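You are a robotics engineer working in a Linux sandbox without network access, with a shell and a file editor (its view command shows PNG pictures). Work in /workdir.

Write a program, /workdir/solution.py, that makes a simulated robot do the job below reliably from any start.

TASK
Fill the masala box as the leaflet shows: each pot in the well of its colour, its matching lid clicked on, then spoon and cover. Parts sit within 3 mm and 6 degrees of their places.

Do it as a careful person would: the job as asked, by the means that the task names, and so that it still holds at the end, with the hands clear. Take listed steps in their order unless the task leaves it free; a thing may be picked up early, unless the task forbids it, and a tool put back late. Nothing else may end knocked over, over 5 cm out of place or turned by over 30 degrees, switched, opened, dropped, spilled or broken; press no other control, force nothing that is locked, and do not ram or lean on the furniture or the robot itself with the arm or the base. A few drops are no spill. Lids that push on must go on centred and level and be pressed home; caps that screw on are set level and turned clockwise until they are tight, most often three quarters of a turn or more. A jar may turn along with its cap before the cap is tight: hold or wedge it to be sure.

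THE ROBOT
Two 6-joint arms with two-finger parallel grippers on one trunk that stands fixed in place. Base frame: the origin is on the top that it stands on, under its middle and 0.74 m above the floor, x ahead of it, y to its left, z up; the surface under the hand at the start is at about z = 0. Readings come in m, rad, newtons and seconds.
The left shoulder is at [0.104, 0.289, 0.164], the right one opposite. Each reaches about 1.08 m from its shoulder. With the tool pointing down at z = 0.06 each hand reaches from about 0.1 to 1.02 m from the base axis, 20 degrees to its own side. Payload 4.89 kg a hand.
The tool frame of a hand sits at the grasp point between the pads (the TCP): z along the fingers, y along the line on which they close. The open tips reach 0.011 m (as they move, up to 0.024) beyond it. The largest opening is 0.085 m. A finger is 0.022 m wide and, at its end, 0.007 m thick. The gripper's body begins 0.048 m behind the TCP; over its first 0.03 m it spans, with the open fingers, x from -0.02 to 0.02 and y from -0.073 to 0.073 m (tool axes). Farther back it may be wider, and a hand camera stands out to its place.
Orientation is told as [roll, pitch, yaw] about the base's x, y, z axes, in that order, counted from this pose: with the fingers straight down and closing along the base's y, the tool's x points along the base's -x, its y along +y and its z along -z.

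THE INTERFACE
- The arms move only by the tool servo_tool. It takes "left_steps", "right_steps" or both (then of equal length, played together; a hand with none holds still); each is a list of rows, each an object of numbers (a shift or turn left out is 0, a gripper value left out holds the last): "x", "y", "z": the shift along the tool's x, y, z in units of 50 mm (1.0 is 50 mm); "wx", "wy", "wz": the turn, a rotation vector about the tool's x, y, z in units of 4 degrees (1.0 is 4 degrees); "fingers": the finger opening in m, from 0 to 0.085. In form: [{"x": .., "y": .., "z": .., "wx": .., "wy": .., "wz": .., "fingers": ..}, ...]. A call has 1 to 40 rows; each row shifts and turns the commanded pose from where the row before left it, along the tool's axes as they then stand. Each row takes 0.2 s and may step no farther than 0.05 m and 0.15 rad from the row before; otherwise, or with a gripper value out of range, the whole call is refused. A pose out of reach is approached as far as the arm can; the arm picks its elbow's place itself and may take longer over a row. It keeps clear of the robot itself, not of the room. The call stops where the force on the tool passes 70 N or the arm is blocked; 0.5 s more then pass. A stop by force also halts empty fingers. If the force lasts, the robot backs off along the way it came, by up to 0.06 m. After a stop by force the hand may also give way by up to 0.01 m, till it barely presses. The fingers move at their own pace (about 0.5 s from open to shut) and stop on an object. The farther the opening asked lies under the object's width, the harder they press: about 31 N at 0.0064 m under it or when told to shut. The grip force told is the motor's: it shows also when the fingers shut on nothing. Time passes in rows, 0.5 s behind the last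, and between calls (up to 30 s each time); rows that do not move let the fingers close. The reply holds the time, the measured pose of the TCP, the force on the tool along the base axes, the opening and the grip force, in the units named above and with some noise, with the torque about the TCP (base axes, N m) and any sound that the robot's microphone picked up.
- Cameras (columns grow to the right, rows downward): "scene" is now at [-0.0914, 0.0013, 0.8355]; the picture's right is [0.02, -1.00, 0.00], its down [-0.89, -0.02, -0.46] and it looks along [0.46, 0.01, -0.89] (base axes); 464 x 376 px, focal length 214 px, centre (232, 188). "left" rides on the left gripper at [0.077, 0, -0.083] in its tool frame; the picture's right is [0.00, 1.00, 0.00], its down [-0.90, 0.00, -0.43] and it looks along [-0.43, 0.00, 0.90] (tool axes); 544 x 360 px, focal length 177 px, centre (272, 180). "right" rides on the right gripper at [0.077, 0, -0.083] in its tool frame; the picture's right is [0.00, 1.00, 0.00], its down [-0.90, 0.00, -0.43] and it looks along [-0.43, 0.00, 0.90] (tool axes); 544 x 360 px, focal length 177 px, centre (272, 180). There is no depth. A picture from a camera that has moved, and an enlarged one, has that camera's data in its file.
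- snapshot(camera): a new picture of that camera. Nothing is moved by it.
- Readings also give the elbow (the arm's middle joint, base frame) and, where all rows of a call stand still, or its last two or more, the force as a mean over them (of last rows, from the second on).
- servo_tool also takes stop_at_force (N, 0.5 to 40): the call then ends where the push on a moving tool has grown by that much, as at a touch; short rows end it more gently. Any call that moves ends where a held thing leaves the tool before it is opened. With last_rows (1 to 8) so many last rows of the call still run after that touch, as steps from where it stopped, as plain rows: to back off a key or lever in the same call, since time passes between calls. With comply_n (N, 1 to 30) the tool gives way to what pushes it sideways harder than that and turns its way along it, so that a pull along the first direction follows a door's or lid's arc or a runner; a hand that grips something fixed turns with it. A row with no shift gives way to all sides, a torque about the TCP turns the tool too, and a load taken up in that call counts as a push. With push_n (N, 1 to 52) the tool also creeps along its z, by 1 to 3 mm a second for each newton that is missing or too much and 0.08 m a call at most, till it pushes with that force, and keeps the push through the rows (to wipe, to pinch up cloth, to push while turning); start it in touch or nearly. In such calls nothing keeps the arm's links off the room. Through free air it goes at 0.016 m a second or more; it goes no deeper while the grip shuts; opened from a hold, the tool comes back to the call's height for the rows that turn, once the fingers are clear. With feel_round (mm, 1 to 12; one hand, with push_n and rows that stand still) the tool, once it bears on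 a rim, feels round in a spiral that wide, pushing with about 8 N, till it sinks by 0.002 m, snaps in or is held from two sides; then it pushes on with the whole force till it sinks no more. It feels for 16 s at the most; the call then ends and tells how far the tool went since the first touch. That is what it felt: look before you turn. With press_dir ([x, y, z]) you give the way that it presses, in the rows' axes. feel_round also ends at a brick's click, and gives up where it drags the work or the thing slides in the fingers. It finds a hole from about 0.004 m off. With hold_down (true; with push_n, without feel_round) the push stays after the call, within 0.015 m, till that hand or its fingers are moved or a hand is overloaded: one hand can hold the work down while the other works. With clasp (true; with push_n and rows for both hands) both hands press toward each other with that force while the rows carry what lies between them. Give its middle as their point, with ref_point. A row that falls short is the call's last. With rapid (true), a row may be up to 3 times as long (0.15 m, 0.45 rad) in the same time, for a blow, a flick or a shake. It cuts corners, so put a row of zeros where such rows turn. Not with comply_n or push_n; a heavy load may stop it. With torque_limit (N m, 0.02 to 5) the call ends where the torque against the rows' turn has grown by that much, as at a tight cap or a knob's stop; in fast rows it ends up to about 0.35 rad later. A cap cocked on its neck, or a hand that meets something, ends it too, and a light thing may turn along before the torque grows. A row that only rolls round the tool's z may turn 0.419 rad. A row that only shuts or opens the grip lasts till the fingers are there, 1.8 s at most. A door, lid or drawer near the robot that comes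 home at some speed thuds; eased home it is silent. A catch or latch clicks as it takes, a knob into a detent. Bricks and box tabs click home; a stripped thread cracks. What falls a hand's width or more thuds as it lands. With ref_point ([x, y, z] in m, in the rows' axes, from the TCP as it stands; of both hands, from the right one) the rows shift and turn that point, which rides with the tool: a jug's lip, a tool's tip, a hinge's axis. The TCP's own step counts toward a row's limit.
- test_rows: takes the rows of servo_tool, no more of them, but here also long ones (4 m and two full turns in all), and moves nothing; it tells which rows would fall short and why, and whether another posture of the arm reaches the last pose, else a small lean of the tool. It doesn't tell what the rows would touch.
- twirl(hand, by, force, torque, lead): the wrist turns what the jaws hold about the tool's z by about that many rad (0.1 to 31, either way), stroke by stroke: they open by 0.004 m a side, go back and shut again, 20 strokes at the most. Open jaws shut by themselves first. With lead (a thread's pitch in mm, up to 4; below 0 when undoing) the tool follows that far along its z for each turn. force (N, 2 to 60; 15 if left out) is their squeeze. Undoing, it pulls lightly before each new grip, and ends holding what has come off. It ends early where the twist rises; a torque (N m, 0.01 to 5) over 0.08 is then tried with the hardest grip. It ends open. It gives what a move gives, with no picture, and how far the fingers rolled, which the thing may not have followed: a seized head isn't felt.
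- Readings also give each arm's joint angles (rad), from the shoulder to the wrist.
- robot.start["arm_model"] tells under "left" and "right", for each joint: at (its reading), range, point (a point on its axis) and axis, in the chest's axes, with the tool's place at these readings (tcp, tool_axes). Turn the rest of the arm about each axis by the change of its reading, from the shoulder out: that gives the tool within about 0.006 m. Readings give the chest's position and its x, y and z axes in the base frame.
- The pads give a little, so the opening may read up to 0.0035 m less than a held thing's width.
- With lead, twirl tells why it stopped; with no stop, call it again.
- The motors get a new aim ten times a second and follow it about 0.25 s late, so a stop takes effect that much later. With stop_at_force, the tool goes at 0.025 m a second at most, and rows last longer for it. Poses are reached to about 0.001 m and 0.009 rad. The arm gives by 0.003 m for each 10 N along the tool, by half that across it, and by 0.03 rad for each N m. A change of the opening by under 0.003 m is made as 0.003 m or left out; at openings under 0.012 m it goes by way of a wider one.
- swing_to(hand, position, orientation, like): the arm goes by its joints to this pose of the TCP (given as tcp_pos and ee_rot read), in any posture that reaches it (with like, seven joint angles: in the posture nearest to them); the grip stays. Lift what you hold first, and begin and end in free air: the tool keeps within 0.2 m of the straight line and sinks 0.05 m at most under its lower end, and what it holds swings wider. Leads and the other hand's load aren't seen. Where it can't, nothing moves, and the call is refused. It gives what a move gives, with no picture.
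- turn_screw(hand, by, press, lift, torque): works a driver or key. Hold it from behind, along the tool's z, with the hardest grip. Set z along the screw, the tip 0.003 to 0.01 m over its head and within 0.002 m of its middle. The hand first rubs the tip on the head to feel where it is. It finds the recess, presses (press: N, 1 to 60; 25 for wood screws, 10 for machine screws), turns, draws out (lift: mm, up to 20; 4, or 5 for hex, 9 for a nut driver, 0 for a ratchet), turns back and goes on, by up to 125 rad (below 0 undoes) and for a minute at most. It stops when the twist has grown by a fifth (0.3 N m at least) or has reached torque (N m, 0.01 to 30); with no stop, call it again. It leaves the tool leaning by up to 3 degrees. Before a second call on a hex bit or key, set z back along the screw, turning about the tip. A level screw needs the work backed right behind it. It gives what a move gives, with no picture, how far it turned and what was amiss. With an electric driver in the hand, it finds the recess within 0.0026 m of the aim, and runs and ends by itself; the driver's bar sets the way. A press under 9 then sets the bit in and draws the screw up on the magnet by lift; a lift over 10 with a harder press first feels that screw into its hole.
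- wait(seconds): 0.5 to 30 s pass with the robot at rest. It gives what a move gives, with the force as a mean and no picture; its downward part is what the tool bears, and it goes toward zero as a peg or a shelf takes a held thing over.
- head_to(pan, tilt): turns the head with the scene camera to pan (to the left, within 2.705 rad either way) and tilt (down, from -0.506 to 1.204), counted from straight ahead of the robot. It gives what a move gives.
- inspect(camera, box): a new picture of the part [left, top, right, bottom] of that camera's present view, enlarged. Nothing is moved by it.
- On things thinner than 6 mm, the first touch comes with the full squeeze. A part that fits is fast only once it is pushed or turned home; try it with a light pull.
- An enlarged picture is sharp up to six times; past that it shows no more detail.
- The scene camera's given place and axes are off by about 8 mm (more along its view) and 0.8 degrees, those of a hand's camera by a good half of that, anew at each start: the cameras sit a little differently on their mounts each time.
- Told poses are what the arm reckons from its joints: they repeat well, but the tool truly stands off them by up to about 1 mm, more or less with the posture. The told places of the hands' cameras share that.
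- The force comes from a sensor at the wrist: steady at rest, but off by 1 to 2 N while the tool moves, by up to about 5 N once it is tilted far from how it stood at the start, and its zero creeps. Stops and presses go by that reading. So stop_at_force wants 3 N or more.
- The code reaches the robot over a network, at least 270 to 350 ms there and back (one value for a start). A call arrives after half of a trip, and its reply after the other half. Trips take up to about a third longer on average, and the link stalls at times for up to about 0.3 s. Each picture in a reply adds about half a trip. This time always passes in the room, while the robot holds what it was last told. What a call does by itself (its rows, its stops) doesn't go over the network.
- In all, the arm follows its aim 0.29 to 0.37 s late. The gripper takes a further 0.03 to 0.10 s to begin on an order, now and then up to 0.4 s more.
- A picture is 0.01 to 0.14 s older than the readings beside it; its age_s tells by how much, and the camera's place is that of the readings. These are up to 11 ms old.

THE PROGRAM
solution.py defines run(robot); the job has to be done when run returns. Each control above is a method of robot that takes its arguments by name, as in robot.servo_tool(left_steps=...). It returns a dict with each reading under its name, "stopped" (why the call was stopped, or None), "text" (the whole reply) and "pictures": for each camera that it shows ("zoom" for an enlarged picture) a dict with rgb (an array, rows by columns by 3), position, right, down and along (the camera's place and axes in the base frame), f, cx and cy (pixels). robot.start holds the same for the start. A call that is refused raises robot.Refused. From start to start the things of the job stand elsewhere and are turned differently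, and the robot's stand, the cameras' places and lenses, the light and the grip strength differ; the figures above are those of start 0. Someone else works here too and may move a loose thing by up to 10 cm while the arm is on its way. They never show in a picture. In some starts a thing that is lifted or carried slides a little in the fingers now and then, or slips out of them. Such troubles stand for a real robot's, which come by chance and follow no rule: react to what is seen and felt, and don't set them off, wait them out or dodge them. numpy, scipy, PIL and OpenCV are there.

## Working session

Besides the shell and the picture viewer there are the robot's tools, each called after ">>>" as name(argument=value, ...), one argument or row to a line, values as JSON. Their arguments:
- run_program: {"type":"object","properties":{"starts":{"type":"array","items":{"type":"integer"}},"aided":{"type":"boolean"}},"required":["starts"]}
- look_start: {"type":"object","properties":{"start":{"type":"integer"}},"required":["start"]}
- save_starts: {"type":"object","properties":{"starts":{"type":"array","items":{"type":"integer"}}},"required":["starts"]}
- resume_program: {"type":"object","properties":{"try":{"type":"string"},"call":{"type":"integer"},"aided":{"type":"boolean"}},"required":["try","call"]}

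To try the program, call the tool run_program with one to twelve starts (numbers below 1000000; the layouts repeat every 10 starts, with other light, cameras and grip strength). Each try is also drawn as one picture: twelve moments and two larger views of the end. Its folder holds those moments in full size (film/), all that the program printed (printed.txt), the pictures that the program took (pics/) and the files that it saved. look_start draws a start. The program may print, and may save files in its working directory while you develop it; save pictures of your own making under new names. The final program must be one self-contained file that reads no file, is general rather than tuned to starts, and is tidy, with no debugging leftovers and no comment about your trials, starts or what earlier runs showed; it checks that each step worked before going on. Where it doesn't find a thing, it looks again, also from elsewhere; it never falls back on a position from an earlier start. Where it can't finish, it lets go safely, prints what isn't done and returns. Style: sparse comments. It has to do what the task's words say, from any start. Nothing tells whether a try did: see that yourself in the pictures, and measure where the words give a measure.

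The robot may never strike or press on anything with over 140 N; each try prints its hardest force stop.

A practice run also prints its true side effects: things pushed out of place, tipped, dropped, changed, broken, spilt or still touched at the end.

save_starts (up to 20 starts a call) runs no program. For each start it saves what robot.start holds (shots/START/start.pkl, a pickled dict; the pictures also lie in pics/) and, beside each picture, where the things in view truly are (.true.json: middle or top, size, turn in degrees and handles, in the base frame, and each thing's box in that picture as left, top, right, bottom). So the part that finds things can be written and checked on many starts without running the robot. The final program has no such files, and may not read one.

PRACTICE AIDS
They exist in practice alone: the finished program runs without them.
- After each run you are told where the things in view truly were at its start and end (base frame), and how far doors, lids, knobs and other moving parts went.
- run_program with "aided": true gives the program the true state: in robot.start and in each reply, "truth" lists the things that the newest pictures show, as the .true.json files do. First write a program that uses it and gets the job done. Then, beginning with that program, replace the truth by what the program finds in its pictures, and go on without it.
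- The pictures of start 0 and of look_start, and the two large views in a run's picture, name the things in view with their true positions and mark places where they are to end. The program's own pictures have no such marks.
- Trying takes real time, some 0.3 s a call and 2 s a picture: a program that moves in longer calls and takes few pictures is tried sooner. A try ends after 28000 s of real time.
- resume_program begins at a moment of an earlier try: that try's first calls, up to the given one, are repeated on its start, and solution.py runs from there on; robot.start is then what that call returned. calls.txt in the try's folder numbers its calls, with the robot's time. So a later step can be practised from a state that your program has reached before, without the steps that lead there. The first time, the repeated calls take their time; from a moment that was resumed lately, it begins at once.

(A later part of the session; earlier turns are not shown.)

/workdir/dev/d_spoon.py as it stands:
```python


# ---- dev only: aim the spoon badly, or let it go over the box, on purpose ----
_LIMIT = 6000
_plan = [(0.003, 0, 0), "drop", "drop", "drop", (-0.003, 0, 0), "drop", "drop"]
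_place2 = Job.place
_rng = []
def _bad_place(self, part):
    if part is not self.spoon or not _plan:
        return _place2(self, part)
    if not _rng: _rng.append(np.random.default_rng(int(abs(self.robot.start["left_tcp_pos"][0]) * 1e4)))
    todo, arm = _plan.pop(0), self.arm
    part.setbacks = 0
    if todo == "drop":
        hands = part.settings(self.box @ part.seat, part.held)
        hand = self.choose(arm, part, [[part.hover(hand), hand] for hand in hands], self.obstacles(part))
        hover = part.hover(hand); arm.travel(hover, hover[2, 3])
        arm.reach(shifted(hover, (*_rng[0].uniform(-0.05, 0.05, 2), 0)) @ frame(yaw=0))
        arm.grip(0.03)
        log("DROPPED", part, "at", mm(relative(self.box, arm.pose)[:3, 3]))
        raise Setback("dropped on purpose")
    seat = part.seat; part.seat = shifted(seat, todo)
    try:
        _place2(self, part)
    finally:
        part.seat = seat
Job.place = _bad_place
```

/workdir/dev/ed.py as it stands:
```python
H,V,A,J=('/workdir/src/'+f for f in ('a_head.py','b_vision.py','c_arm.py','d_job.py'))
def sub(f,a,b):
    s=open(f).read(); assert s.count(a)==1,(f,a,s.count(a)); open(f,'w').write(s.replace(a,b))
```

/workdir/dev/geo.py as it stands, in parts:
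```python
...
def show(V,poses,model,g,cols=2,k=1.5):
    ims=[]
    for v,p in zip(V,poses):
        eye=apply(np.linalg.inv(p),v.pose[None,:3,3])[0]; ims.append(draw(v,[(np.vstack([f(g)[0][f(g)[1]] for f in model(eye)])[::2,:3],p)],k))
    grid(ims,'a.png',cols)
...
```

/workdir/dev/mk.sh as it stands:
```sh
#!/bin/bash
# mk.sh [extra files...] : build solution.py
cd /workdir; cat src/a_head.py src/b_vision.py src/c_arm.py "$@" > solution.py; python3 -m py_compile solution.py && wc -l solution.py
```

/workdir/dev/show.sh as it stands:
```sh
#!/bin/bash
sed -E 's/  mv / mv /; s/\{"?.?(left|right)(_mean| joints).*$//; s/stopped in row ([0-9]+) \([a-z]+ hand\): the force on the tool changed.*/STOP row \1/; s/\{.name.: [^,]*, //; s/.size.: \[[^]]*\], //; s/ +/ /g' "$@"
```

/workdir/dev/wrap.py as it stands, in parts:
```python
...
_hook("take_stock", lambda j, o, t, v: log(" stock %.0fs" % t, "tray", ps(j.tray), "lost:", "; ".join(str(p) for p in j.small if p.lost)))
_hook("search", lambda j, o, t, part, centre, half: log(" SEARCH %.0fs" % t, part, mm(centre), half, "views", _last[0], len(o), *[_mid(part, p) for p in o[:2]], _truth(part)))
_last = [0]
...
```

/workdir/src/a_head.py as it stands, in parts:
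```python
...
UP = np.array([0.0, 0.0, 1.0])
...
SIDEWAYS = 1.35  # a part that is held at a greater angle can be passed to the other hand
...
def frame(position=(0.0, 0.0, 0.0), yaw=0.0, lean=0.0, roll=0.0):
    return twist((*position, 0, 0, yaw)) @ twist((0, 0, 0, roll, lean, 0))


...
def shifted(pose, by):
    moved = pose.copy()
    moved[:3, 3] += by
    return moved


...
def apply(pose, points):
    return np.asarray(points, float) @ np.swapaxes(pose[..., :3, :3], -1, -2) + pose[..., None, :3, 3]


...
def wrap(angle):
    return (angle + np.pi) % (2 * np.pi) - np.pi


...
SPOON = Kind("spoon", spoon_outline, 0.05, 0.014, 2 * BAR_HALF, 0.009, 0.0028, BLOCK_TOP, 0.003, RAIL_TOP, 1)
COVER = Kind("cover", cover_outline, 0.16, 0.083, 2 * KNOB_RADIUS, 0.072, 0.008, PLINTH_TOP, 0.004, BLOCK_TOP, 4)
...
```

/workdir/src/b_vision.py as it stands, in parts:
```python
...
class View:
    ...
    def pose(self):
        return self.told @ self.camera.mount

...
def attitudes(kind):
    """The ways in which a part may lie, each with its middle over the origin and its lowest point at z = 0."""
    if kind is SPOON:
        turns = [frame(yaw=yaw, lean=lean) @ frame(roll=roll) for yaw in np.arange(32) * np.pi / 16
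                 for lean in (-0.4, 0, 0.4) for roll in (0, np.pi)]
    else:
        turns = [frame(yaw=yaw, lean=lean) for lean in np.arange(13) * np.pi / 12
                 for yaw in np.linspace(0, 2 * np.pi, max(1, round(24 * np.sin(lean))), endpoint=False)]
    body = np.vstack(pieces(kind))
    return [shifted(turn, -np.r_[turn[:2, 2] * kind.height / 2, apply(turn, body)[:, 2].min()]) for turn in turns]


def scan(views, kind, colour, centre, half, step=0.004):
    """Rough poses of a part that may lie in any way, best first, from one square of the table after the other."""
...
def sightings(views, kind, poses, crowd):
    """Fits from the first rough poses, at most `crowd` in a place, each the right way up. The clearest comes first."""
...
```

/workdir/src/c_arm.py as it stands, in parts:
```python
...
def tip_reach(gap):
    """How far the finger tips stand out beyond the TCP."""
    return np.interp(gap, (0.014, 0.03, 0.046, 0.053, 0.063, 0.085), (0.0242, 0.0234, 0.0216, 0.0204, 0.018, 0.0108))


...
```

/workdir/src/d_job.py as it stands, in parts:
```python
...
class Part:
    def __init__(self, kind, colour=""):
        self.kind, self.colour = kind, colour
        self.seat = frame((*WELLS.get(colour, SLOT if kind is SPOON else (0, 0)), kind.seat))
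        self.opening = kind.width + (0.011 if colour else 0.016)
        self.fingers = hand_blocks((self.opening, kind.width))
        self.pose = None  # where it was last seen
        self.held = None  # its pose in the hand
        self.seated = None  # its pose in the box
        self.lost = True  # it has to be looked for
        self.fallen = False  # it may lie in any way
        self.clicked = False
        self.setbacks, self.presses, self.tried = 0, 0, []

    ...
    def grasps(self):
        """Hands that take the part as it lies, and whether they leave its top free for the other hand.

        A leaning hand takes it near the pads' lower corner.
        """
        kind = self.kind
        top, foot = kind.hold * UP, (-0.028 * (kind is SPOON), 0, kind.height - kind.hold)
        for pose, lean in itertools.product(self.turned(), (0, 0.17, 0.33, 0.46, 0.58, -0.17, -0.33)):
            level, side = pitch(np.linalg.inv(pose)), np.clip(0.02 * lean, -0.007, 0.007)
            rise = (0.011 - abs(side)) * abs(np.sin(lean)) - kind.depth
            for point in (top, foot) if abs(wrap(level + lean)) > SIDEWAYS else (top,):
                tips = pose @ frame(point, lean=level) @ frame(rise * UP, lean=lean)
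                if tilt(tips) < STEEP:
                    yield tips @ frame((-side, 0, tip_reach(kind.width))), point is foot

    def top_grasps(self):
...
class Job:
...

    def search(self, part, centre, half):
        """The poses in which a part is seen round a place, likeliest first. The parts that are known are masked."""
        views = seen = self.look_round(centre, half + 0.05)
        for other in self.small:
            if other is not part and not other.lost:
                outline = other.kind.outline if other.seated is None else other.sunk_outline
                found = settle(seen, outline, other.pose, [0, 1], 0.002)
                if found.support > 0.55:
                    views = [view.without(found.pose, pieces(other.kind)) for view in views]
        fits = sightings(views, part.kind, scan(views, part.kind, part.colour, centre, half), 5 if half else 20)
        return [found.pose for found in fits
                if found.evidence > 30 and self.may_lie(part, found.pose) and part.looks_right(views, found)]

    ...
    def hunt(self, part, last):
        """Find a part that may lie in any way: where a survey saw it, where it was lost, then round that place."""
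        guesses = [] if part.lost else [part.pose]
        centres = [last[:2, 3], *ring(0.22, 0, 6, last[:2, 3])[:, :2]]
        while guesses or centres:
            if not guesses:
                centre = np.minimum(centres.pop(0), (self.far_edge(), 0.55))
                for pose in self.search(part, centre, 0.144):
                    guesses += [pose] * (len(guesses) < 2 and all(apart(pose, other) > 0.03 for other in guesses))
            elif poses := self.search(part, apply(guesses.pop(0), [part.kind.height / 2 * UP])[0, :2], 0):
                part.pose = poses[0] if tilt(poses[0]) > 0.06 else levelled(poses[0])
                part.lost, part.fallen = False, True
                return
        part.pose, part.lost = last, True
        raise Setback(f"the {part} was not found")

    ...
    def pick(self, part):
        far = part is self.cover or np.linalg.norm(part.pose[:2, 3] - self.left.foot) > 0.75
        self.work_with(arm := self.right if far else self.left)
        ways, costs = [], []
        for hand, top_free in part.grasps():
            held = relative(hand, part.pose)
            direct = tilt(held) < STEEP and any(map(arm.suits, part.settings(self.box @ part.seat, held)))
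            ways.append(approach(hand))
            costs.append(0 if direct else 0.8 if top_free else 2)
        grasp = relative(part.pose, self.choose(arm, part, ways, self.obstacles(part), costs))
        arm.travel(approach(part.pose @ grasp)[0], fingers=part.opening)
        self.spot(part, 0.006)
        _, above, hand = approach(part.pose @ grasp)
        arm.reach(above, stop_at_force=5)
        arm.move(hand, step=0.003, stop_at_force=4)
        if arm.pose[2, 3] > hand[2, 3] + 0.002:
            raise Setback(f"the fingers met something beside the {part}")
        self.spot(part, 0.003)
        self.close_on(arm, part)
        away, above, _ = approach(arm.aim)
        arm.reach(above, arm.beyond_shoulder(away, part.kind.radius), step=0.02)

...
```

```bash
cd /workdir; awk -F'[][ ]' '$2>=577 && $2<=592 || $2>=645 && $2<=653 || $2>=707 && $2<=715' runs/029_start201/dev.txt | dev/show.sh | cut -c1-150 | grep -v "== " | head -50; cd dev; python3 vw.py 3 0.75 029_start201 635 641 649 651 029_start204 527 530 533 536 029_start200 383
```

```text
[577 1194s] chose 0s left (234.4,-2.5,68.9)y90.1 t9.8 room (3.5) r (420.9) rel 170
[578 1210s] mv l 40 (222.7,7.6,149.4) 0.01 0.16 1.03 F [0.2, 0.1, 0.9] gap 0.0276 0.0 
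[579 1212s] mv l 6 (234.3,6.3,140.1) 0.01 0.17 1.57 F [0.2, 0.1, 0.7] gap 0.0276 0.1 
[580 1212s] fit 580 (234.1,-37.2,51.6)y99.7 t0.0 q0.65 n78 moved (-0.1,-5.9,0.5)
[581 1216s] mv l 2 stop_at_force=5 (233.4,-7.9,91.6) 0.01 0.17 1.57 F [0.0, 0.1, 0.1] gap 0.0276 0.0 
[582 1218s] mv l 8 stop_at_force=4 (233.4,-7.8,89.9) 0.01 0.17 1.57 F [0.2, 0.3, 0.4] gap 0.0276 0.1 STOP touch 
[582 1218s] SETBACK the fingers met something beside the spoon
[583 1220s] mv l 5 (234.6,0.2,161.3) 0.01 0.17 1.57 F [0.0, -0.3, -0.1] gap 0.0276 0.0 
[584 1220s] chose 0s left (234.4,-9.9,69.5)y89.9 t9.8 room (-2.0) r (503.2) rel -170
[585 1222s] mv l 6 (234.2,-19.3,140.6) 0.01 -0.17 1.57 F [-0.2, 1.0, 0.2] gap 0.0276 0.1 
[586 1222s] fit 586 (234.3,-37.3,49.0)y99.8 t0.0 q0.61 n78 moved (0.1,-0.1,-2.6)
[587 1226s] mv l 2 stop_at_force=5 (234.3,-10.8,89.1) 0.01 -0.17 1.57 F [-0.3, 0.8, -0.8] gap 0.0276 0.1 
[588 1228s] mv l 8 stop_at_force=4 (234.2,-9.8,68.5) 0.01 -0.17 1.57 F [-0.1, 1.1, 1.0] gap 0.0276 0.1 STOP touch 
[589 1228s] fit 589 (234.4,-40.1,51.6)y99.8 t0.0 q0.60 n75 moved (0.1,-2.9,2.6)
[590 1230s] mv l 1 (234.3,-9.8,68.8) 0.01 -0.17 1.57 F [0.6, 1.0, 1.0] gap 0.024 24.7 
[590 1230s] SETBACK the fingers missed the spoon
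[591 1232s] mv l 1 (234.3,-9.8,68.7) 0.01 -0.17 1.57 F [0.3, 0.9, 0.3] gap 0.0276 0.0 
[592 1234s] mv l 5 (234.3,-17.9,140.0) 0.01 -0.17 1.57 F [-0.8, 0.6, -0.2] gap 0.0276 0.0 
[645 1359s] chose 0s left (234.8,4.1,69.6)y88.6 t33.2 room (3.2) r (333.7) rel 147
[646 1376s] mv l 40 (206.9,31.9,137.7) -0.00 0.55 1.30 F [0.0, -0.9, 0.6] gap 0.028 0.1 
[647 1378s] mv l 3 (234.4,31.6,133.3) -0.01 0.58 1.54 F [0.1, -0.9, 0.6] gap 0.028 0.1 
[648 1378s] fit 648 (234.3,-35.6,51.3)y89.3 t0.0 q0.71 n78 moved (0.2,-4.3,0.1)
[649 1381s] mv l 2 stop_at_force=5 (234.0,0.4,91.1) -0.01 0.58 1.54 F [0.3, -1.8, 0.4] gap 0.028 0.0 
[650 1384s] mv l 8 stop_at_force=4 (235.0,0.2,69.4) -0.01 0.58 1.54 F [0.2, -1.6, 1.1] gap 0.028 0.1 
[651 1384s] fit 651 (234.3,-36.5,50.2)y89.3 t0.0 q0.67 n78 moved (-0.0,-0.9,-1.0)
[652 1386s] mv l 1 (235.0,0.2,69.4) -0.01 0.58 1.54 F [0.1, -1.6, 1.1] gap 0.0236 24.6 
[652 1386s] SETBACK the fingers missed the spoon
[653 1387s] mv l 1 (235.0,0.2,69.4) -0.01 0.58 1.54 F [0.1, -1.4, 1.0] gap 0.028 0.1 
[707 1515s] chose 0s left (235.3,-0.3,66.5)y87.8 t33.2 room (2.0) r (338.0) rel 150
[708 1531s] mv l 40 (207.4,27.4,135.2) -0.01 0.55 1.29 F [-0.6, -1.3, 0.7] gap 0.0276 0.1 
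[709 1533s] mv l 3 (234.4,27.0,130.4) -0.02 0.58 1.53 F [-0.9, -2.2, 0.0] gap 0.0276 0.1 
[710 1533s] fit 710 (234.4,-35.6,49.8)y-67.1 t0.0 q0.70 n78 moved (0.2,-0.2,0.2)
[711 1536s] mv l 2 stop_at_force=5 (234.2,-0.3,88.2) -0.02 0.58 1.52 F [-0.4, -1.6, 0.3] gap 0.0276 0.1 
[712 1539s] mv l 8 stop_at_force=4 (234.5,-0.5,66.8) -0.02 0.58 1.53 F [-0.3, -1.2, 0.2] gap 0.0276 0.1 
[713 1539s] fit 713 (234.4,-35.6,49.3)y-67.0 t0.0 q0.70 n78 moved (-0.0,-0.1,-0.5)
[714 1541s] mv l 1 (234.6,-0.4,66.9) -0.02 0.58 1.53 F [-0.4, -1.2, 0.6] gap 0.0236 24.6 
[714 1541s] SETBACK the fingers missed the spoon
[715 1542s] mv l 1 (234.5,-0.4,66.9) -0.02 0.58 1.53 F [-0.3, -1.1, 0.3] gap 0.028 0.0 Traceback (most recent call last):
  File "/workdir/dev/vw.py", line 32, in <module>
    n=int(a); v=r.view(n); F=r.of(n)
                ~~~~~~^^^
  File "/workdir/dev/vw.py", line 12, in view
    e=s.e[n]
      ~~~^^^
KeyError: 649
```

View /workdir/v/a.png

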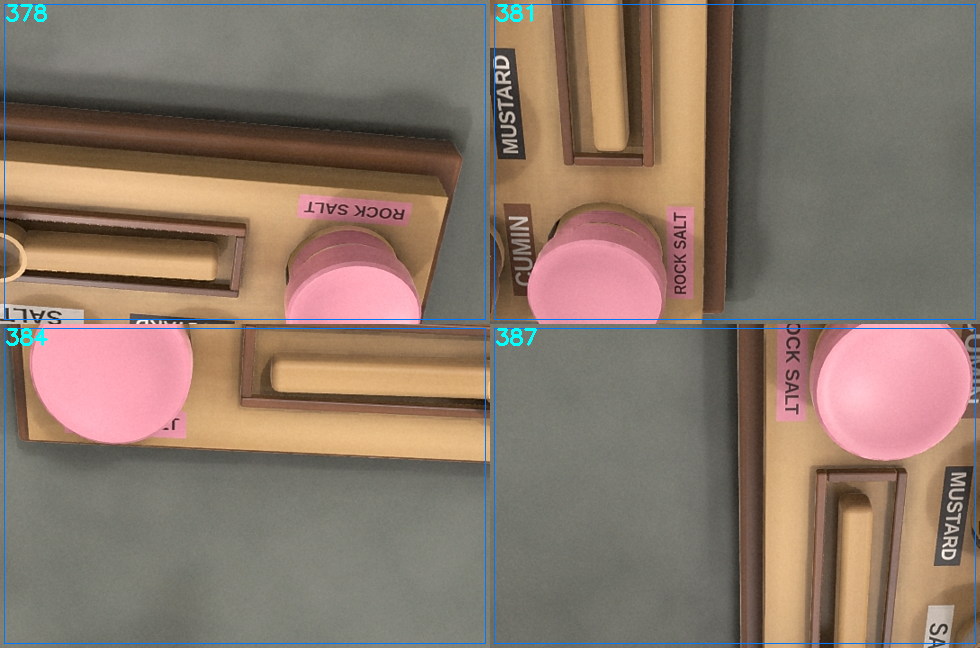

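```bash
cd /workdir/dev; python3 vw.py 3 0.75 029_start201 635 638 641 644 651 029_start204 527 530 533 536
```

```text
(no output)
```

View /workdir/v/a.png

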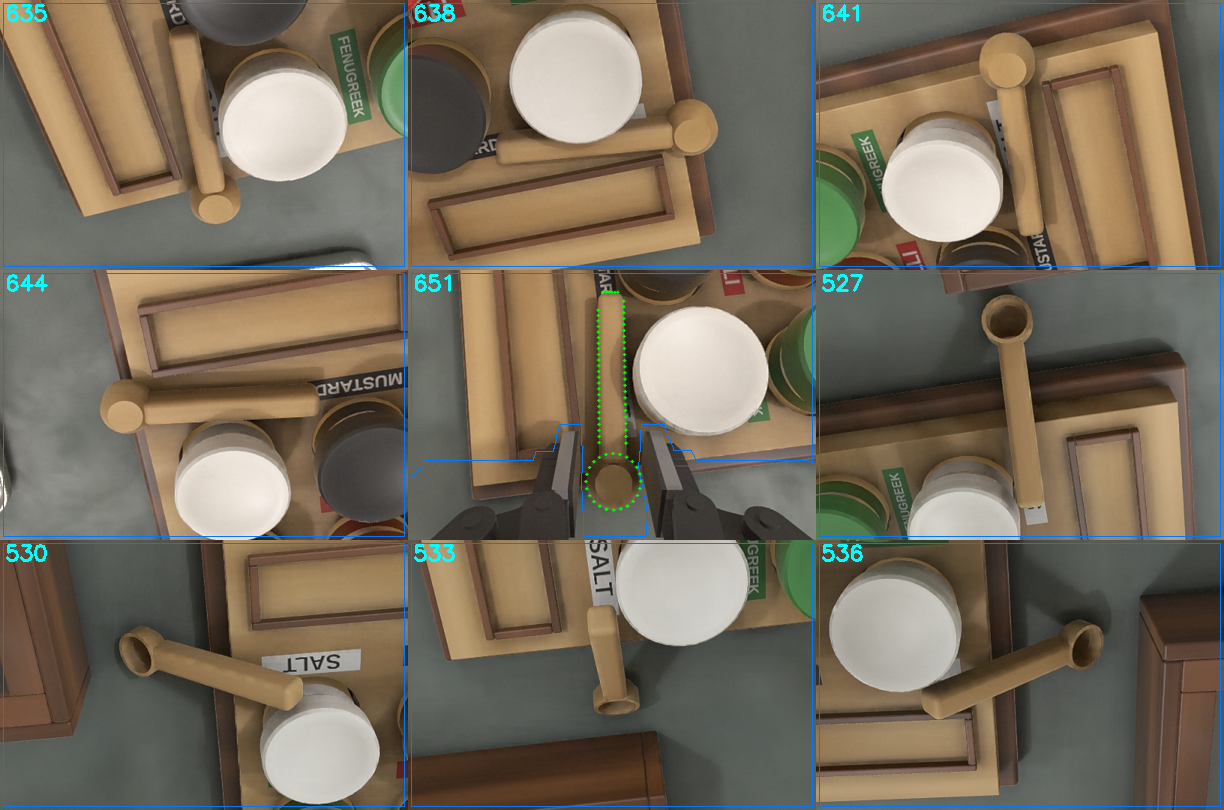

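```bash
cd /workdir/dev; python3 - <<'E'
from ed import *
sub(J,'''        self.opening = kind.width + (0.011 if colour else 0.016)
''','''        self.opening = kind.width + (0.016 if kind is COVER else 0.011)
''')
sub(J,'''        A leaning hand takes it near the pads' lower corner.
        """
        kind = self.kind
        top, foot = kind.hold * UP, (-0.028 * (kind is SPOON), 0, kind.height - kind.hold)
''','''        A leaning hand takes it near the pads' lower corner. A fallen spoon may be taken anywhere along its handle.
        """
        kind = self.kind
        tops = [(x, 0, kind.hold) for x in (np.arange(-4, 2) * 0.01 if kind is SPOON and self.fallen else [0])]
        foot = (-0.028 * (kind is SPOON), 0, kind.height - kind.hold)
''')
sub(J,'''            for point in (top, foot) if abs(wrap(level + lean)) > SIDEWAYS else (top,):
                tips = pose @ frame(point, lean=level) @ frame(rise * UP, lean=lean)
''','''            for point in tops + [foot] * int(abs(wrap(level + lean)) > SIDEWAYS):
                tips = shifted(pose, self.pose[:3, :3] @ point) @ frame(lean=level) @ frame(rise * UP, lean=lean)
''')
sub(J,'''            costs.append(0 if direct else 0.8 if top_free else 2)
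''','''            costs.append((0 if direct else 0.8 if top_free else 2) + 5 * abs(held[0, 3]) * (part is self.spoon))
''') if False else None
sub(J,'''    def search(self, part, centre, half):
''','''    def search(self, part, centre, half, *guesses):
''')
sub(J,'''        fits = sightings(views, part.kind, scan(views, part.kind, part.colour, centre, half), 5 if half else 20)
        return [found.pose for found in fits
''','''        guesses = [*guesses, *scan(views, part.kind, part.colour, centre, half)]
        return [found.pose for found in sightings(views, part.kind, guesses, 5 if half else 20)
''')
sub(J,'''            elif poses := self.search(part, apply(guesses.pop(0), [part.kind.height / 2 * UP])[0, :2], 0):
''','''            elif poses := self.search(part, apply(guesses[0], [part.kind.height / 2 * UP])[0, :2], 0, guesses.pop(0)):
''')
sub(V,'''for lean in (-0.4, 0, 0.4) for roll''','''for lean in (-0.6, -0.3, 0, 0.3, 0.6) for roll''')
E
sed -i 's/^_hook("search", lambda j, o, t, part, centre, half:/_hook("search", lambda j, o, t, part, centre, half, *g:/' wrap.py
sed -i 's/^_plan = .*/_plan = ["drop"] * 6/' d_spoon.py
cd ..; dev/mk.sh src/d_job.py dev/wrap.py dev/d_spoon.py; awk 'length>120' src/*.py; grep -n "def hunt" -A16 src/d_job.py
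```

```text
1657 solution.py
342:    def hunt(self, part, last):
343-        """Find a part that may lie in any way: where a survey saw it, where it was lost, then round that place."""
344-        guesses = [] if part.lost else [part.pose]
345-        centres = [last[:2, 3], *ring(0.22, 0, 6, last[:2, 3])[:, :2]]
346-        while guesses or centres:
347-            if not guesses:
348-                centre = np.minimum(centres.pop(0), (self.far_edge(), 0.55))
349-                for pose in self.search(part, centre, 0.144):
350-                    guesses += [pose] * (len(guesses) < 2 and all(apart(pose, other) > 0.03 for other in guesses))
351-            elif poses := self.search(part, apply(guesses[0], [part.kind.height / 2 * UP])[0, :2], 0, guesses.pop(0)):
352-                part.pose = poses[0] if tilt(poses[0]) > 0.06 else levelled(poses[0])
353-                part.lost, part.fallen = False, True
354-                return
355-        part.pose, part.lost = last, True
356-        raise Setback(f"the {part} was not found")
357-
358-    def locate(self, part):
```

```bash
cd /workdir/dev; python3 - <<'E'
from ed import *
sub(J,'''    def search(self, part, centre, half, *guesses):
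        """The poses in which a part is seen round a place, likeliest first. The parts that are known are masked."""
''','''    def search(self, part, guess, half):
        """The poses in which a part is seen round a guess, likeliest first. The parts that are known are masked."""
        centre = apply(guess, [part.kind.height / 2 * UP])[0, :2]
''')
sub(J,'''        guesses = [*guesses, *scan(''','''        guesses = [guess, *scan(''')
sub(J,'''self.search(part, centre, 0.144)''','''self.search(part, frame((*centre, 0)), 0.144)''')
sub(J,'''self.search(part, apply(guesses[0], [part.kind.height / 2 * UP])[0, :2], 0, guesses.pop(0))''','''self.search(part, guesses.pop(0), 0)''')
sub(J,'''        """Hands that take the part as it lies, and whether they leave its top free for the other hand.
''','''        """Hands that take the part as it lies, how far off its middle, and whether they leave its top free.
''')
sub(J,'''tip_reach(kind.width))), point is foot
''','''tip_reach(kind.width))), abs(point[0]), point is foot
''')
sub(J,'''        for hand, top_free in part.grasps():
''','''        for hand, off_middle, top_free in part.grasps():
''')
sub(J,'''            costs.append(0 if direct else 0.8 if top_free else 2)
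''','''            costs.append(10 * off_middle + (0 if direct else 0.8 if top_free else 2))
''')
E
sed -i 's/^_hook("search", lambda j, o, t, part, centre, half, \*g: log(" SEARCH %.0fs" % t, part, mm(centre)/_hook("search", lambda j, o, t, part, centre, half: log(" SEARCH %.0fs" % t, part, mm(centre[:2, 3])/' wrap.py
cd ..; dev/mk.sh src/d_job.py dev/wrap.py dev/d_spoon.py; awk 'length>120' src/*.py; grep -n '_hook("search' dev/wrap.py | cut -c1-150
```

```text
1658 solution.py
73:_hook("search", lambda j, o, t, part, centre, half: log(" SEARCH %.0fs" % t, part, mm(centre[:2, 3]), half, "views", _last[0], len(o), *[_mid(part,
```

>>> run_program(
  starts=[206,201,204,200],
  aided=true,
)

```text
start 206: the program ran to its end; ended at 1932 s after 880 calls; force stops 0; side effects: none; picture: runs/030_start206/film.png
truly, at the start (base frame, m): masala box base middle [0.204, -0.022, 0.022], turned 86.0 degrees; turmeric pot middle [0.459, 0.329, 0.027], turned -90.0 degrees; chilli pot middle [0.388, 0.407, 0.027], turned -90.0 degrees; fenugreek pot middle [0.459, 0.173, 0.027], turned -90.0 degrees; cumin pot middle [0.388, 0.251, 0.027], turned -90.0 degrees; mustard pot middle [0.477, 0.4, 0.027], turned -123.0 degrees; salt pot middle [0.388, 0.329, 0.027], turned -90.0 degrees; rock salt pot middle [0.459, 0.251, 0.027], turned -90.0 degrees; masala box cover middle [0.338, -0.384, 0.042], turned 0.0 degrees; yellow spice lid middle [0.247, 0.251, 0.01], turned 90.0 degrees; red spice lid middle [0.318, 0.173, 0.01], turned 90.0 degrees; green spice lid middle [0.388, 0.173, 0.01], turned 90.0 degrees; black spice lid middle [0.318, 0.251, 0.01], turned 90.0 degrees; white spice lid middle [0.247, 0.173, 0.01], turned 90.0 degrees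; pink spice lid middle [0.318, 0.329, 0.01], turned 90.0 degrees; leaflet middle [0.626, 0.035, 0.133], turned -89.0 degrees
truly, at the end (base frame, m): masala box base middle [0.205, -0.022, 0.022], turned 86.0 degrees; turmeric pot middle [0.131, -0.084, 0.043], turned -83.0 degrees; chilli pot middle [0.135, -0.018, 0.043], turned -139.0 degrees; fenugreek pot middle [0.139, 0.047, 0.043], turned -127.0 degrees; cumin pot middle [0.197, -0.088, 0.043], turned -94.0 degrees; mustard pot middle [0.199, -0.022, 0.043], turned -172.0 degrees; salt pot middle [0.202, 0.043, 0.051], turned -114.0 degrees; wooden spice spoon middle [0.347, 0.292, 0.011], turned 126.0 degrees; masala box cover middle [0.338, -0.384, 0.042], turned 0.0 degrees; yellow spice lid middle [0.13, -0.085, 0.064], turned 66.0 degrees; red spice lid middle [0.135, -0.018, 0.063], turned 5.0 degrees; green spice lid middle [0.139, 0.047, 0.063], turned 79.0 degrees; brown spice lid middle [0.197, -0.088, 0.063], turned 21.0 degrees; black spice lid middle [0.199, -0.022, 0.063], turned 57.0 degrees; white spice lid middle [0.186, 0.044, 0.063], turned 82.0 degrees; pink spice lid middle [0.261, -0.093, 0.063], turned 86.0 degrees
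Stopped: dev limit. Not done: spoon, cover.

start 201: the program ran to its end; ended at 1510 s after 733 calls; force stops 0; side effects: none; picture: runs/030_start201/film.png
truly, at the start (base frame, m): masala box base middle [0.208, -0.109, 0.022], turned 96.0 degrees; turmeric pot middle [0.409, 0.279, 0.027], turned -90.0 degrees; chilli pot middle [0.338, 0.357, 0.027], turned -90.0 degrees; fenugreek pot middle [0.409, 0.123, 0.027], turned -90.0 degrees; cumin pot middle [0.338, 0.201, 0.027], turned -90.0 degrees; mustard pot middle [0.425, 0.366, 0.027], turned -42.0 degrees; salt pot middle [0.338, 0.279, 0.027], turned -90.0 degrees; rock salt pot middle [0.409, 0.201, 0.027], turned -90.0 degrees; wooden spice spoon middle [0.251, 0.352, 0.011], turned -1.0 degrees; masala box cover middle [0.34, -0.457, 0.042], turned 96.0 degrees; yellow spice lid middle [0.197, 0.201, 0.01], turned 90.0 degrees; red spice lid middle [0.268, 0.123, 0.01], turned 90.0 degrees; green spice lid middle [0.338, 0.123, 0.01], turned 90.0 degrees; brown spice lid middle [0.074, 0.272, 0.006], turned -175.0 degrees; black spice lid middle [0.268, 0.201, 0.01], turned 90.0 degrees; white spice lid middle [0.197, 0.123, 0.01], turned 90.0 degrees
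truly, at the end (base frame, m): masala box base middle [0.208, -0.109, 0.022], turned 96.0 degrees; turmeric pot middle [0.146, -0.183, 0.043], turned -117.0 degrees; chilli pot middle [0.139, -0.116, 0.043], turned -130.0 degrees; fenugreek pot middle [0.132, -0.05, 0.043], turned -129.0 degrees; cumin pot middle [0.212, -0.176, 0.043], turned -92.0 degrees; mustard pot middle [0.204, -0.11, 0.043], turned -81.0 degrees; salt pot middle [0.197, -0.045, 0.043], turned -129.0 degrees; rock salt pot middle [0.277, -0.169, 0.043], turned -99.0 degrees; wooden spice spoon middle [0.264, 0.068, 0.007], turned -177.0 degrees; masala box cover middle [0.34, -0.457, 0.042], turned 96.0 degrees; yellow spice lid middle [0.146, -0.183, 0.063], turned 106.0 degrees; red spice lid middle [0.139, -0.116, 0.063], turned 0.0 degrees; green spice lid middle [0.132, -0.05, 0.063], turned 101.0 degrees; brown spice lid middle [0.212, -0.176, 0.063], turned -143.0 degrees; black spice lid middle [0.204, -0.11, 0.063], turned 65.0 degrees; white spice lid middle [0.197, -0.045, 0.064], turned 122.0 degrees
Stopped: dev limit. Not done: spoon, cover.

start 204: the program ran to its end; ended at 2026 s after 905 calls; force stops 0; side effects: none; picture: runs/030_start204/film.png
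truly, at the start (base frame, m): masala box base middle [0.329, 0.083, 0.022], turned -85.0 degrees; turmeric pot middle [0.462, 0.448, 0.027], turned -118.0 degrees; chilli pot middle [0.37, 0.511, 0.027], turned -87.0 degrees; fenugreek pot middle [0.455, 0.282, 0.027], turned -87.0 degrees; cumin pot middle [0.38, 0.356, 0.027], turned -87.0 degrees; mustard pot middle [0.441, 0.516, 0.027], turned -87.0 degrees; salt pot middle [0.375, 0.433, 0.027], turned -87.0 degrees; rock salt pot middle [0.45, 0.36, 0.027], turned -87.0 degrees; wooden spice spoon middle [0.264, 0.505, 0.011], turned 3.0 degrees; masala box cover middle [0.233, -0.219, 0.042], turned 95.0 degrees; yellow spice lid middle [0.239, 0.347, 0.01], turned 93.0 degrees; red spice lid middle [0.314, 0.273, 0.01], turned 93.0 degrees; green spice lid middle [0.385, 0.278, 0.01], turned 93.0 degrees; brown spice lid middle [0.234, 0.425, 0.01], turned 93.0 degrees; black spice lid middle [0.309, 0.351, 0.01], turned 93.0 degrees; white spice lid middle [0.243, 0.269, 0.01], turned 93.0 degrees
truly, at the end (base frame, m): masala box base middle [0.328, 0.084, 0.022], turned -85.0 degrees; turmeric pot middle [0.393, 0.155, 0.043], turned -93.0 degrees; chilli pot middle [0.399, 0.09, 0.043], turned -111.0 degrees; fenugreek pot middle [0.403, 0.023, 0.043], turned -117.0 degrees; cumin pot middle [0.328, 0.15, 0.043], turned -96.0 degrees; mustard pot middle [0.332, 0.083, 0.043], turned -127.0 degrees; salt pot middle [0.339, 0.017, 0.043], turned -118.0 degrees; rock salt pot middle [0.262, 0.144, 0.043], turned -96.0 degrees; wooden spice spoon middle [0.38, 0.396, 0.013], turned -41.0 degrees; masala box cover middle [0.233, -0.219, 0.042], turned 95.0 degrees; yellow spice lid middle [0.393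, 0.155, 0.063], turned 54.0 degrees; red spice lid middle [0.399, 0.09, 0.063], turned -166.0 degrees; green spice lid middle [0.403, 0.023, 0.064], turned 83.0 degrees; brown spice lid middle [0.328, 0.15, 0.063], turned 84.0 degrees; black spice lid middle [0.332, 0.083, 0.063], turned 129.0 degrees; white spice lid middle [0.339, 0.017, 0.063], turned 92.0 degrees
Stopped: dev limit. Not done: spoon, cover.

start 200: the program ran to its end; ended at 1152 s after 548 calls; force stops 0; side effects: none; picture: runs/030_start200/film.png
truly, at the start (base frame, m): masala box base middle [0.331, -0.008, 0.022], turned -178.0 degrees; turmeric pot middle [0.459, 0.329, 0.027], turned -90.0 degrees; chilli pot middle [0.388, 0.407, 0.027], turned -90.0 degrees; fenugreek pot middle [0.459, 0.173, 0.027], turned -90.0 degrees; cumin pot middle [0.388, 0.251, 0.027], turned -90.0 degrees; mustard pot middle [0.459, 0.407, 0.027], turned -90.0 degrees; salt pot middle [0.388, 0.329, 0.027], turned -90.0 degrees; rock salt pot middle [0.459, 0.251, 0.027], turned -90.0 degrees; wooden spice spoon middle [0.282, 0.407, 0.011], turned 0.0 degrees; masala box cover middle [0.354, -0.297, 0.042], turned -90.0 degrees; yellow spice lid middle [0.247, 0.251, 0.01], turned 90.0 degrees; red spice lid middle [0.318, 0.173, 0.01], turned 90.0 degrees; green spice lid middle [0.388, 0.173, 0.01], turned 90.0 degrees; black spice lid middle [0.318, 0.251, 0.01], turned 90.0 degrees; white spice lid middle [0.249, 0.163, 0.01], turned -84.0 degrees; pink spice lid middle [0.284, 0.337, 0.01], turned -117.0 degrees
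truly, at the end (base frame, m): masala box base middle [0.331, -0.008, 0.022], turned -178.0 degrees; turmeric pot middle [0.399, -0.076, 0.043], turned -89.0 degrees; chilli pot middle [0.333, -0.078, 0.043], turned -89.0 degrees; fenugreek pot middle [0.267, -0.079, 0.043], turned -89.0 degrees; cumin pot middle [0.398, -0.01, 0.043], turned -133.0 degrees; mustard pot middle [0.331, -0.012, 0.043], turned -124.0 degrees; salt pot middle [0.266, -0.014, 0.043], turned -134.0 degrees; rock salt pot middle [0.395, 0.056, 0.043], turned -134.0 degrees; wooden spice spoon middle [0.254, 0.116, 0.009], turned 180.0 degrees; masala box cover middle [0.354, -0.297, 0.042], turned -90.0 degrees; yellow spice lid middle [0.399, -0.076, 0.063], turned 92.0 degrees; red spice lid middle [0.333, -0.078, 0.063], turned 142.0 degrees; green spice lid middle [0.267, -0.079, 0.063], turned 41.0 degrees; brown spice lid middle [0.398, -0.01, 0.063], turned 63.0 degrees; black spice lid middle [0.331, -0.012, 0.063], turned 151.0 degrees; white spice lid middle [0.266, -0.014, 0.063], turned -113.0 degrees
Stopped: dev limit. Not done: spoon, cover.
```

```bash
cd /workdir; cat > dev/sp.sh <<'E'
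#!/bin/bash
r=$1; shift
for s in "$@"; do echo "=== $s"; n=$(grep -n "== attend spoon" runs/${r}_start$s/dev.txt | head -1 | cut -d: -f1); tail -n +$n runs/${r}_start$s/dev.txt | grep -E "DROPPED|SEARCH|SETBACK|SEATED|hand_over|put_back${MORE:+|$MORE}" | grep -v purpose | dev/show.sh | sed -E 's/([0-9])\.[0-9]([,)])/\1\2/g; s/ views \[([0-9]+)[^]]*\]/ v\1/; s/ r \([0-9]+\)//; s/the fingers met something beside the spoon/MET/; s/ [0-9]+s\]/]/; s/SEARCH [0-9]+s spoon/S/; s/(\)t[0-9]+) \([-0-9,]+\)t[0-9]+/\1/; s/SETBACK/!/' | cut -c1-110; done
E
chmod +x dev/sp.sh; dev/sp.sh 030 206 201 204 200
```

```text
=== 206
[360] DROPPED spoon at (-30,-93,114)
[392] S (348,-50) 0 v383 9 (347,-51,10)t165 true (348,-53,9) f-6 y98 t90
[397] ! MET
[403] ! MET
[412] == hand_over spoon
[415] ! the hand cannot get there with the spoon
[418] == put_back spoon
[463] S (360,341) 0 v454 4 (360,342,10)t173 true (361,340,13) f-2 y125 t90
[471] == hand_over spoon
[488] DROPPED spoon at (72,-42,112)
[521] S (301,97) 0.144 v512 8 (246,70,51)t16 true (247,68,45) f38 y72 t180
[533] S (246,68) 0 v524 2 (246,69,47)t170 true (247,68,45) f38 y72 t180
[541] == hand_over spoon
[559] DROPPED spoon at (56,-85,113)
[592] S (359,29) 0 v583 7 (355,26,7)t1 true (355,26,7) f0 y52 t0
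[604] DROPPED spoon at (103,-103,114)
[636] S (350,59) 0 v627 5 (352,58,6)t179 true (352,58,7) f0 y90 t180
[644] == hand_over spoon
[647] ! the spoon was not seen in the fingers
[650] == hand_over spoon
[653] ! the spoon was not seen in the fingers
[656] == put_back spoon
[701] S (378,321) 0 v692 8 (377,321,8)t176 true (378,320,11) f4 y-56 t180
[709] == hand_over spoon
[726] DROPPED spoon at (89,-66,112)
[759] S (326,13) 0.144 v750 13 (276,86,40)t43 true (277,85,39) f0 y86 t43
[771] S (275,82) 0 v762 5 (276,86,39)t44 true (277,85,39) f0 y86 t43
[783] DROPPED spoon at (-53,-45,108)
[815] S (275,-2) 0.144 v806 11 (232,-50,60)t156 true (233,-51,62) f36 y85 t157
[827] S (233,-48) 0 v818 4 (231,-70,67)t159 true (233,-51,62) f36 y85 t157
[832] ! MET
[841] == hand_over spoon
[844] ! the spoon was not seen in the fingers
[847] == put_back spoon
[851] ! the place for the spoon is not free
[851] == hand_over spoon
[854] ! the spoon was not seen in the fingers
[857] == hand_over spoon
[860] ! the spoon was not seen in the fingers
[863] == hand_over spoon
[866] ! the spoon was not seen in the fingers
[869] == put_back spoon
[873] ! the place for the spoon is not free
[873] ! dev limit
[873] == put_back spoon
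[877] ! the place for the spoon is not free
=== 201
[353] DROPPED spoon at (99,-93,115)
[385] S (252,47) 0.144 v376 8 (290,15,37)t41 true (289,15,37) f0 y95 t40
[397] S (290,10) 0 v388 5 (290,14,38)t40 true (289,15,37) f0 y95 t40
[409] DROPPED spoon at (-26,-88,110)
[441] S (379,-151) 0 v432 10 (375,-150,11)t167 true (375,-152,9) f-6 y132 t90
[448] ! the fingers missed the spoon
[490] S (378,-151) 0 v481 9 (375,-149,10)t166 true (375,-152,9) f-6 y132 t90
[497] ! the fingers missed the spoon
[538] S (383,-148) 0 v529 12 (378,-147,10)t167 true (379,-149,9) f-6 y136 t90
[545] ! the fingers missed the spoon
[586] S (387,-139) 0 v577 11 (385,-139,10)t167 true (385,-141,9) f-6 y135 t90
[594] == hand_over spoon
[611] DROPPED spoon at (72,-37,114)
[645] S (289,15) 0.144 v636 7 (234,-19,44)t5 true (234,-21,44) f32 y88 t90
[657] S (234,-19) 0 v648 4 (234,-20,46)t18 true (234,-21,44) f32 y88 t90
[670] DROPPED spoon at (124,-38,116)
[702] S (264,68) 0 v693 14 (264,68,7)t1 true (263,69,7) f0 y-178 t0
[707] ! MET
[713] ! MET
[719] ! MET
[725] ! MET
[731] ! MET
[732] ! dev limit
=== 204
[365] DROPPED spoon at (102,-76,115)
[398] S (263,27) 0.144 v389 7 (266,-51,32)t31 true (267,-50,32) f0 y-83 t31
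[410] S (265,-47) 0 v401 7 (266,-50,32)t31 true (267,-50,32) f0 y-83 t31
[422] DROPPED spoon at (40,-93,109)
[454] S (265,-25) 0.144 v445 11 (235,20,46)t4 true (236,22,45) f38 y-85 t0
[466] S (235,20) 0 v457 4 (235,21,46)t1 true (236,22,45) f38 y-85 t0
[478] DROPPED spoon at (96,-29,113)
[511] S (257,22) 0.144 v502 5 (309,-39,35)t37 true (310,-38,35) f0 y-86 t36
[523] S (308,-34) 0 v514 5 (309,-38,35)t36 true (310,-38,35) f0 y-86 t36
[535] DROPPED spoon at (104,-79,111)
[567] S (308,-33) 0.144 v558 8 (259,-45,35)t35 true (260,-44,34) f0 y-85 t35
[579] S (259,-41) 0 v570 4 (259,-44,35)t35 true (260,-44,34) f0 y-85 t35
[591] DROPPED spoon at (77,-36,110)
[623] S (258,-39) 0.144 v614 9 (304,-12,45)t2 true (305,-11,45) f38 y-83 t0
[635] S (304,-12) 0 v626 4 (304,-12,45)t1 true (305,-11,45) f38 y-83 t0
[647] DROPPED spoon at (145,-112,114)
[679] S (189,-54) 0 v670 10 (190,-52,8)t165 true (190,-51,9) f-6 y-7 t90
[687] ! the fingers missed the spoon
[728] S (190,-48) 0 v719 10 (191,-46,9)t166 true (192,-46,9) f-6 y-12 t90
[737] ! the fingers missed the spoon
[778] S (192,-43) 0 v769 9 (193,-42,9)t166 true (193,-42,9) f-6 y-17 t90
[785] ! the fingers missed the spoon
[826] S (192,-41) 0 v817 7 (194,-38,8)t165 true (194,-38,9) f-6 y-21 t90
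[833] ! the fingers missed the spoon
[874] S (192,-41) 0 v865 8 (194,-38,7)t163 true (194,-38,9) f-6 y-21 t90
[882] == hand_over spoon
[892] ! the fingers missed the spoon
[895] == put_back spoon
[899] ! the place for the spoon is not free
[899] ! dev limit
[899] == put_back spoon
=== 200
[330] DROPPED spoon at (107,-35,115)
[362] S (274,74) 0.144 v353 6 (208,21,34)t35 true (207,22,34) f0 y-175 t34
[374] S (212,21) 0 v365 6 (207,21,34)t34 true (207,22,34) f0 y-175 t34
[386] DROPPED spoon at (16,-105,108)
[418] S (306,184) 0 v409 4 (305,180,10)t174 true (306,180,13) f-2 y-176 t90
[426] == hand_over spoon
[443] DROPPED spoon at (71,-60,113)
[476] S (254,118) 0 v467 5 (253,116,8)t161 true (254,116,9) f-6 y180 t90
[481] ! MET
[487] ! MET
[493] ! MET
[501] ! the fingers missed the spoon
[542] S (253,116) 0 v533 7 (253,117,6)t178 true (254,116,9) f-6 y180 t90
[546] ! the left hand did not arrive (STOP row 2
[547] ! dev limit
```

```bash
cd /workdir/dev; python3 vw.py 4 0.62 030_start204 670 673 676 679 030_start200 467 470 473 476 030_start201 693 696 699 702
```

```text
(no output)
```

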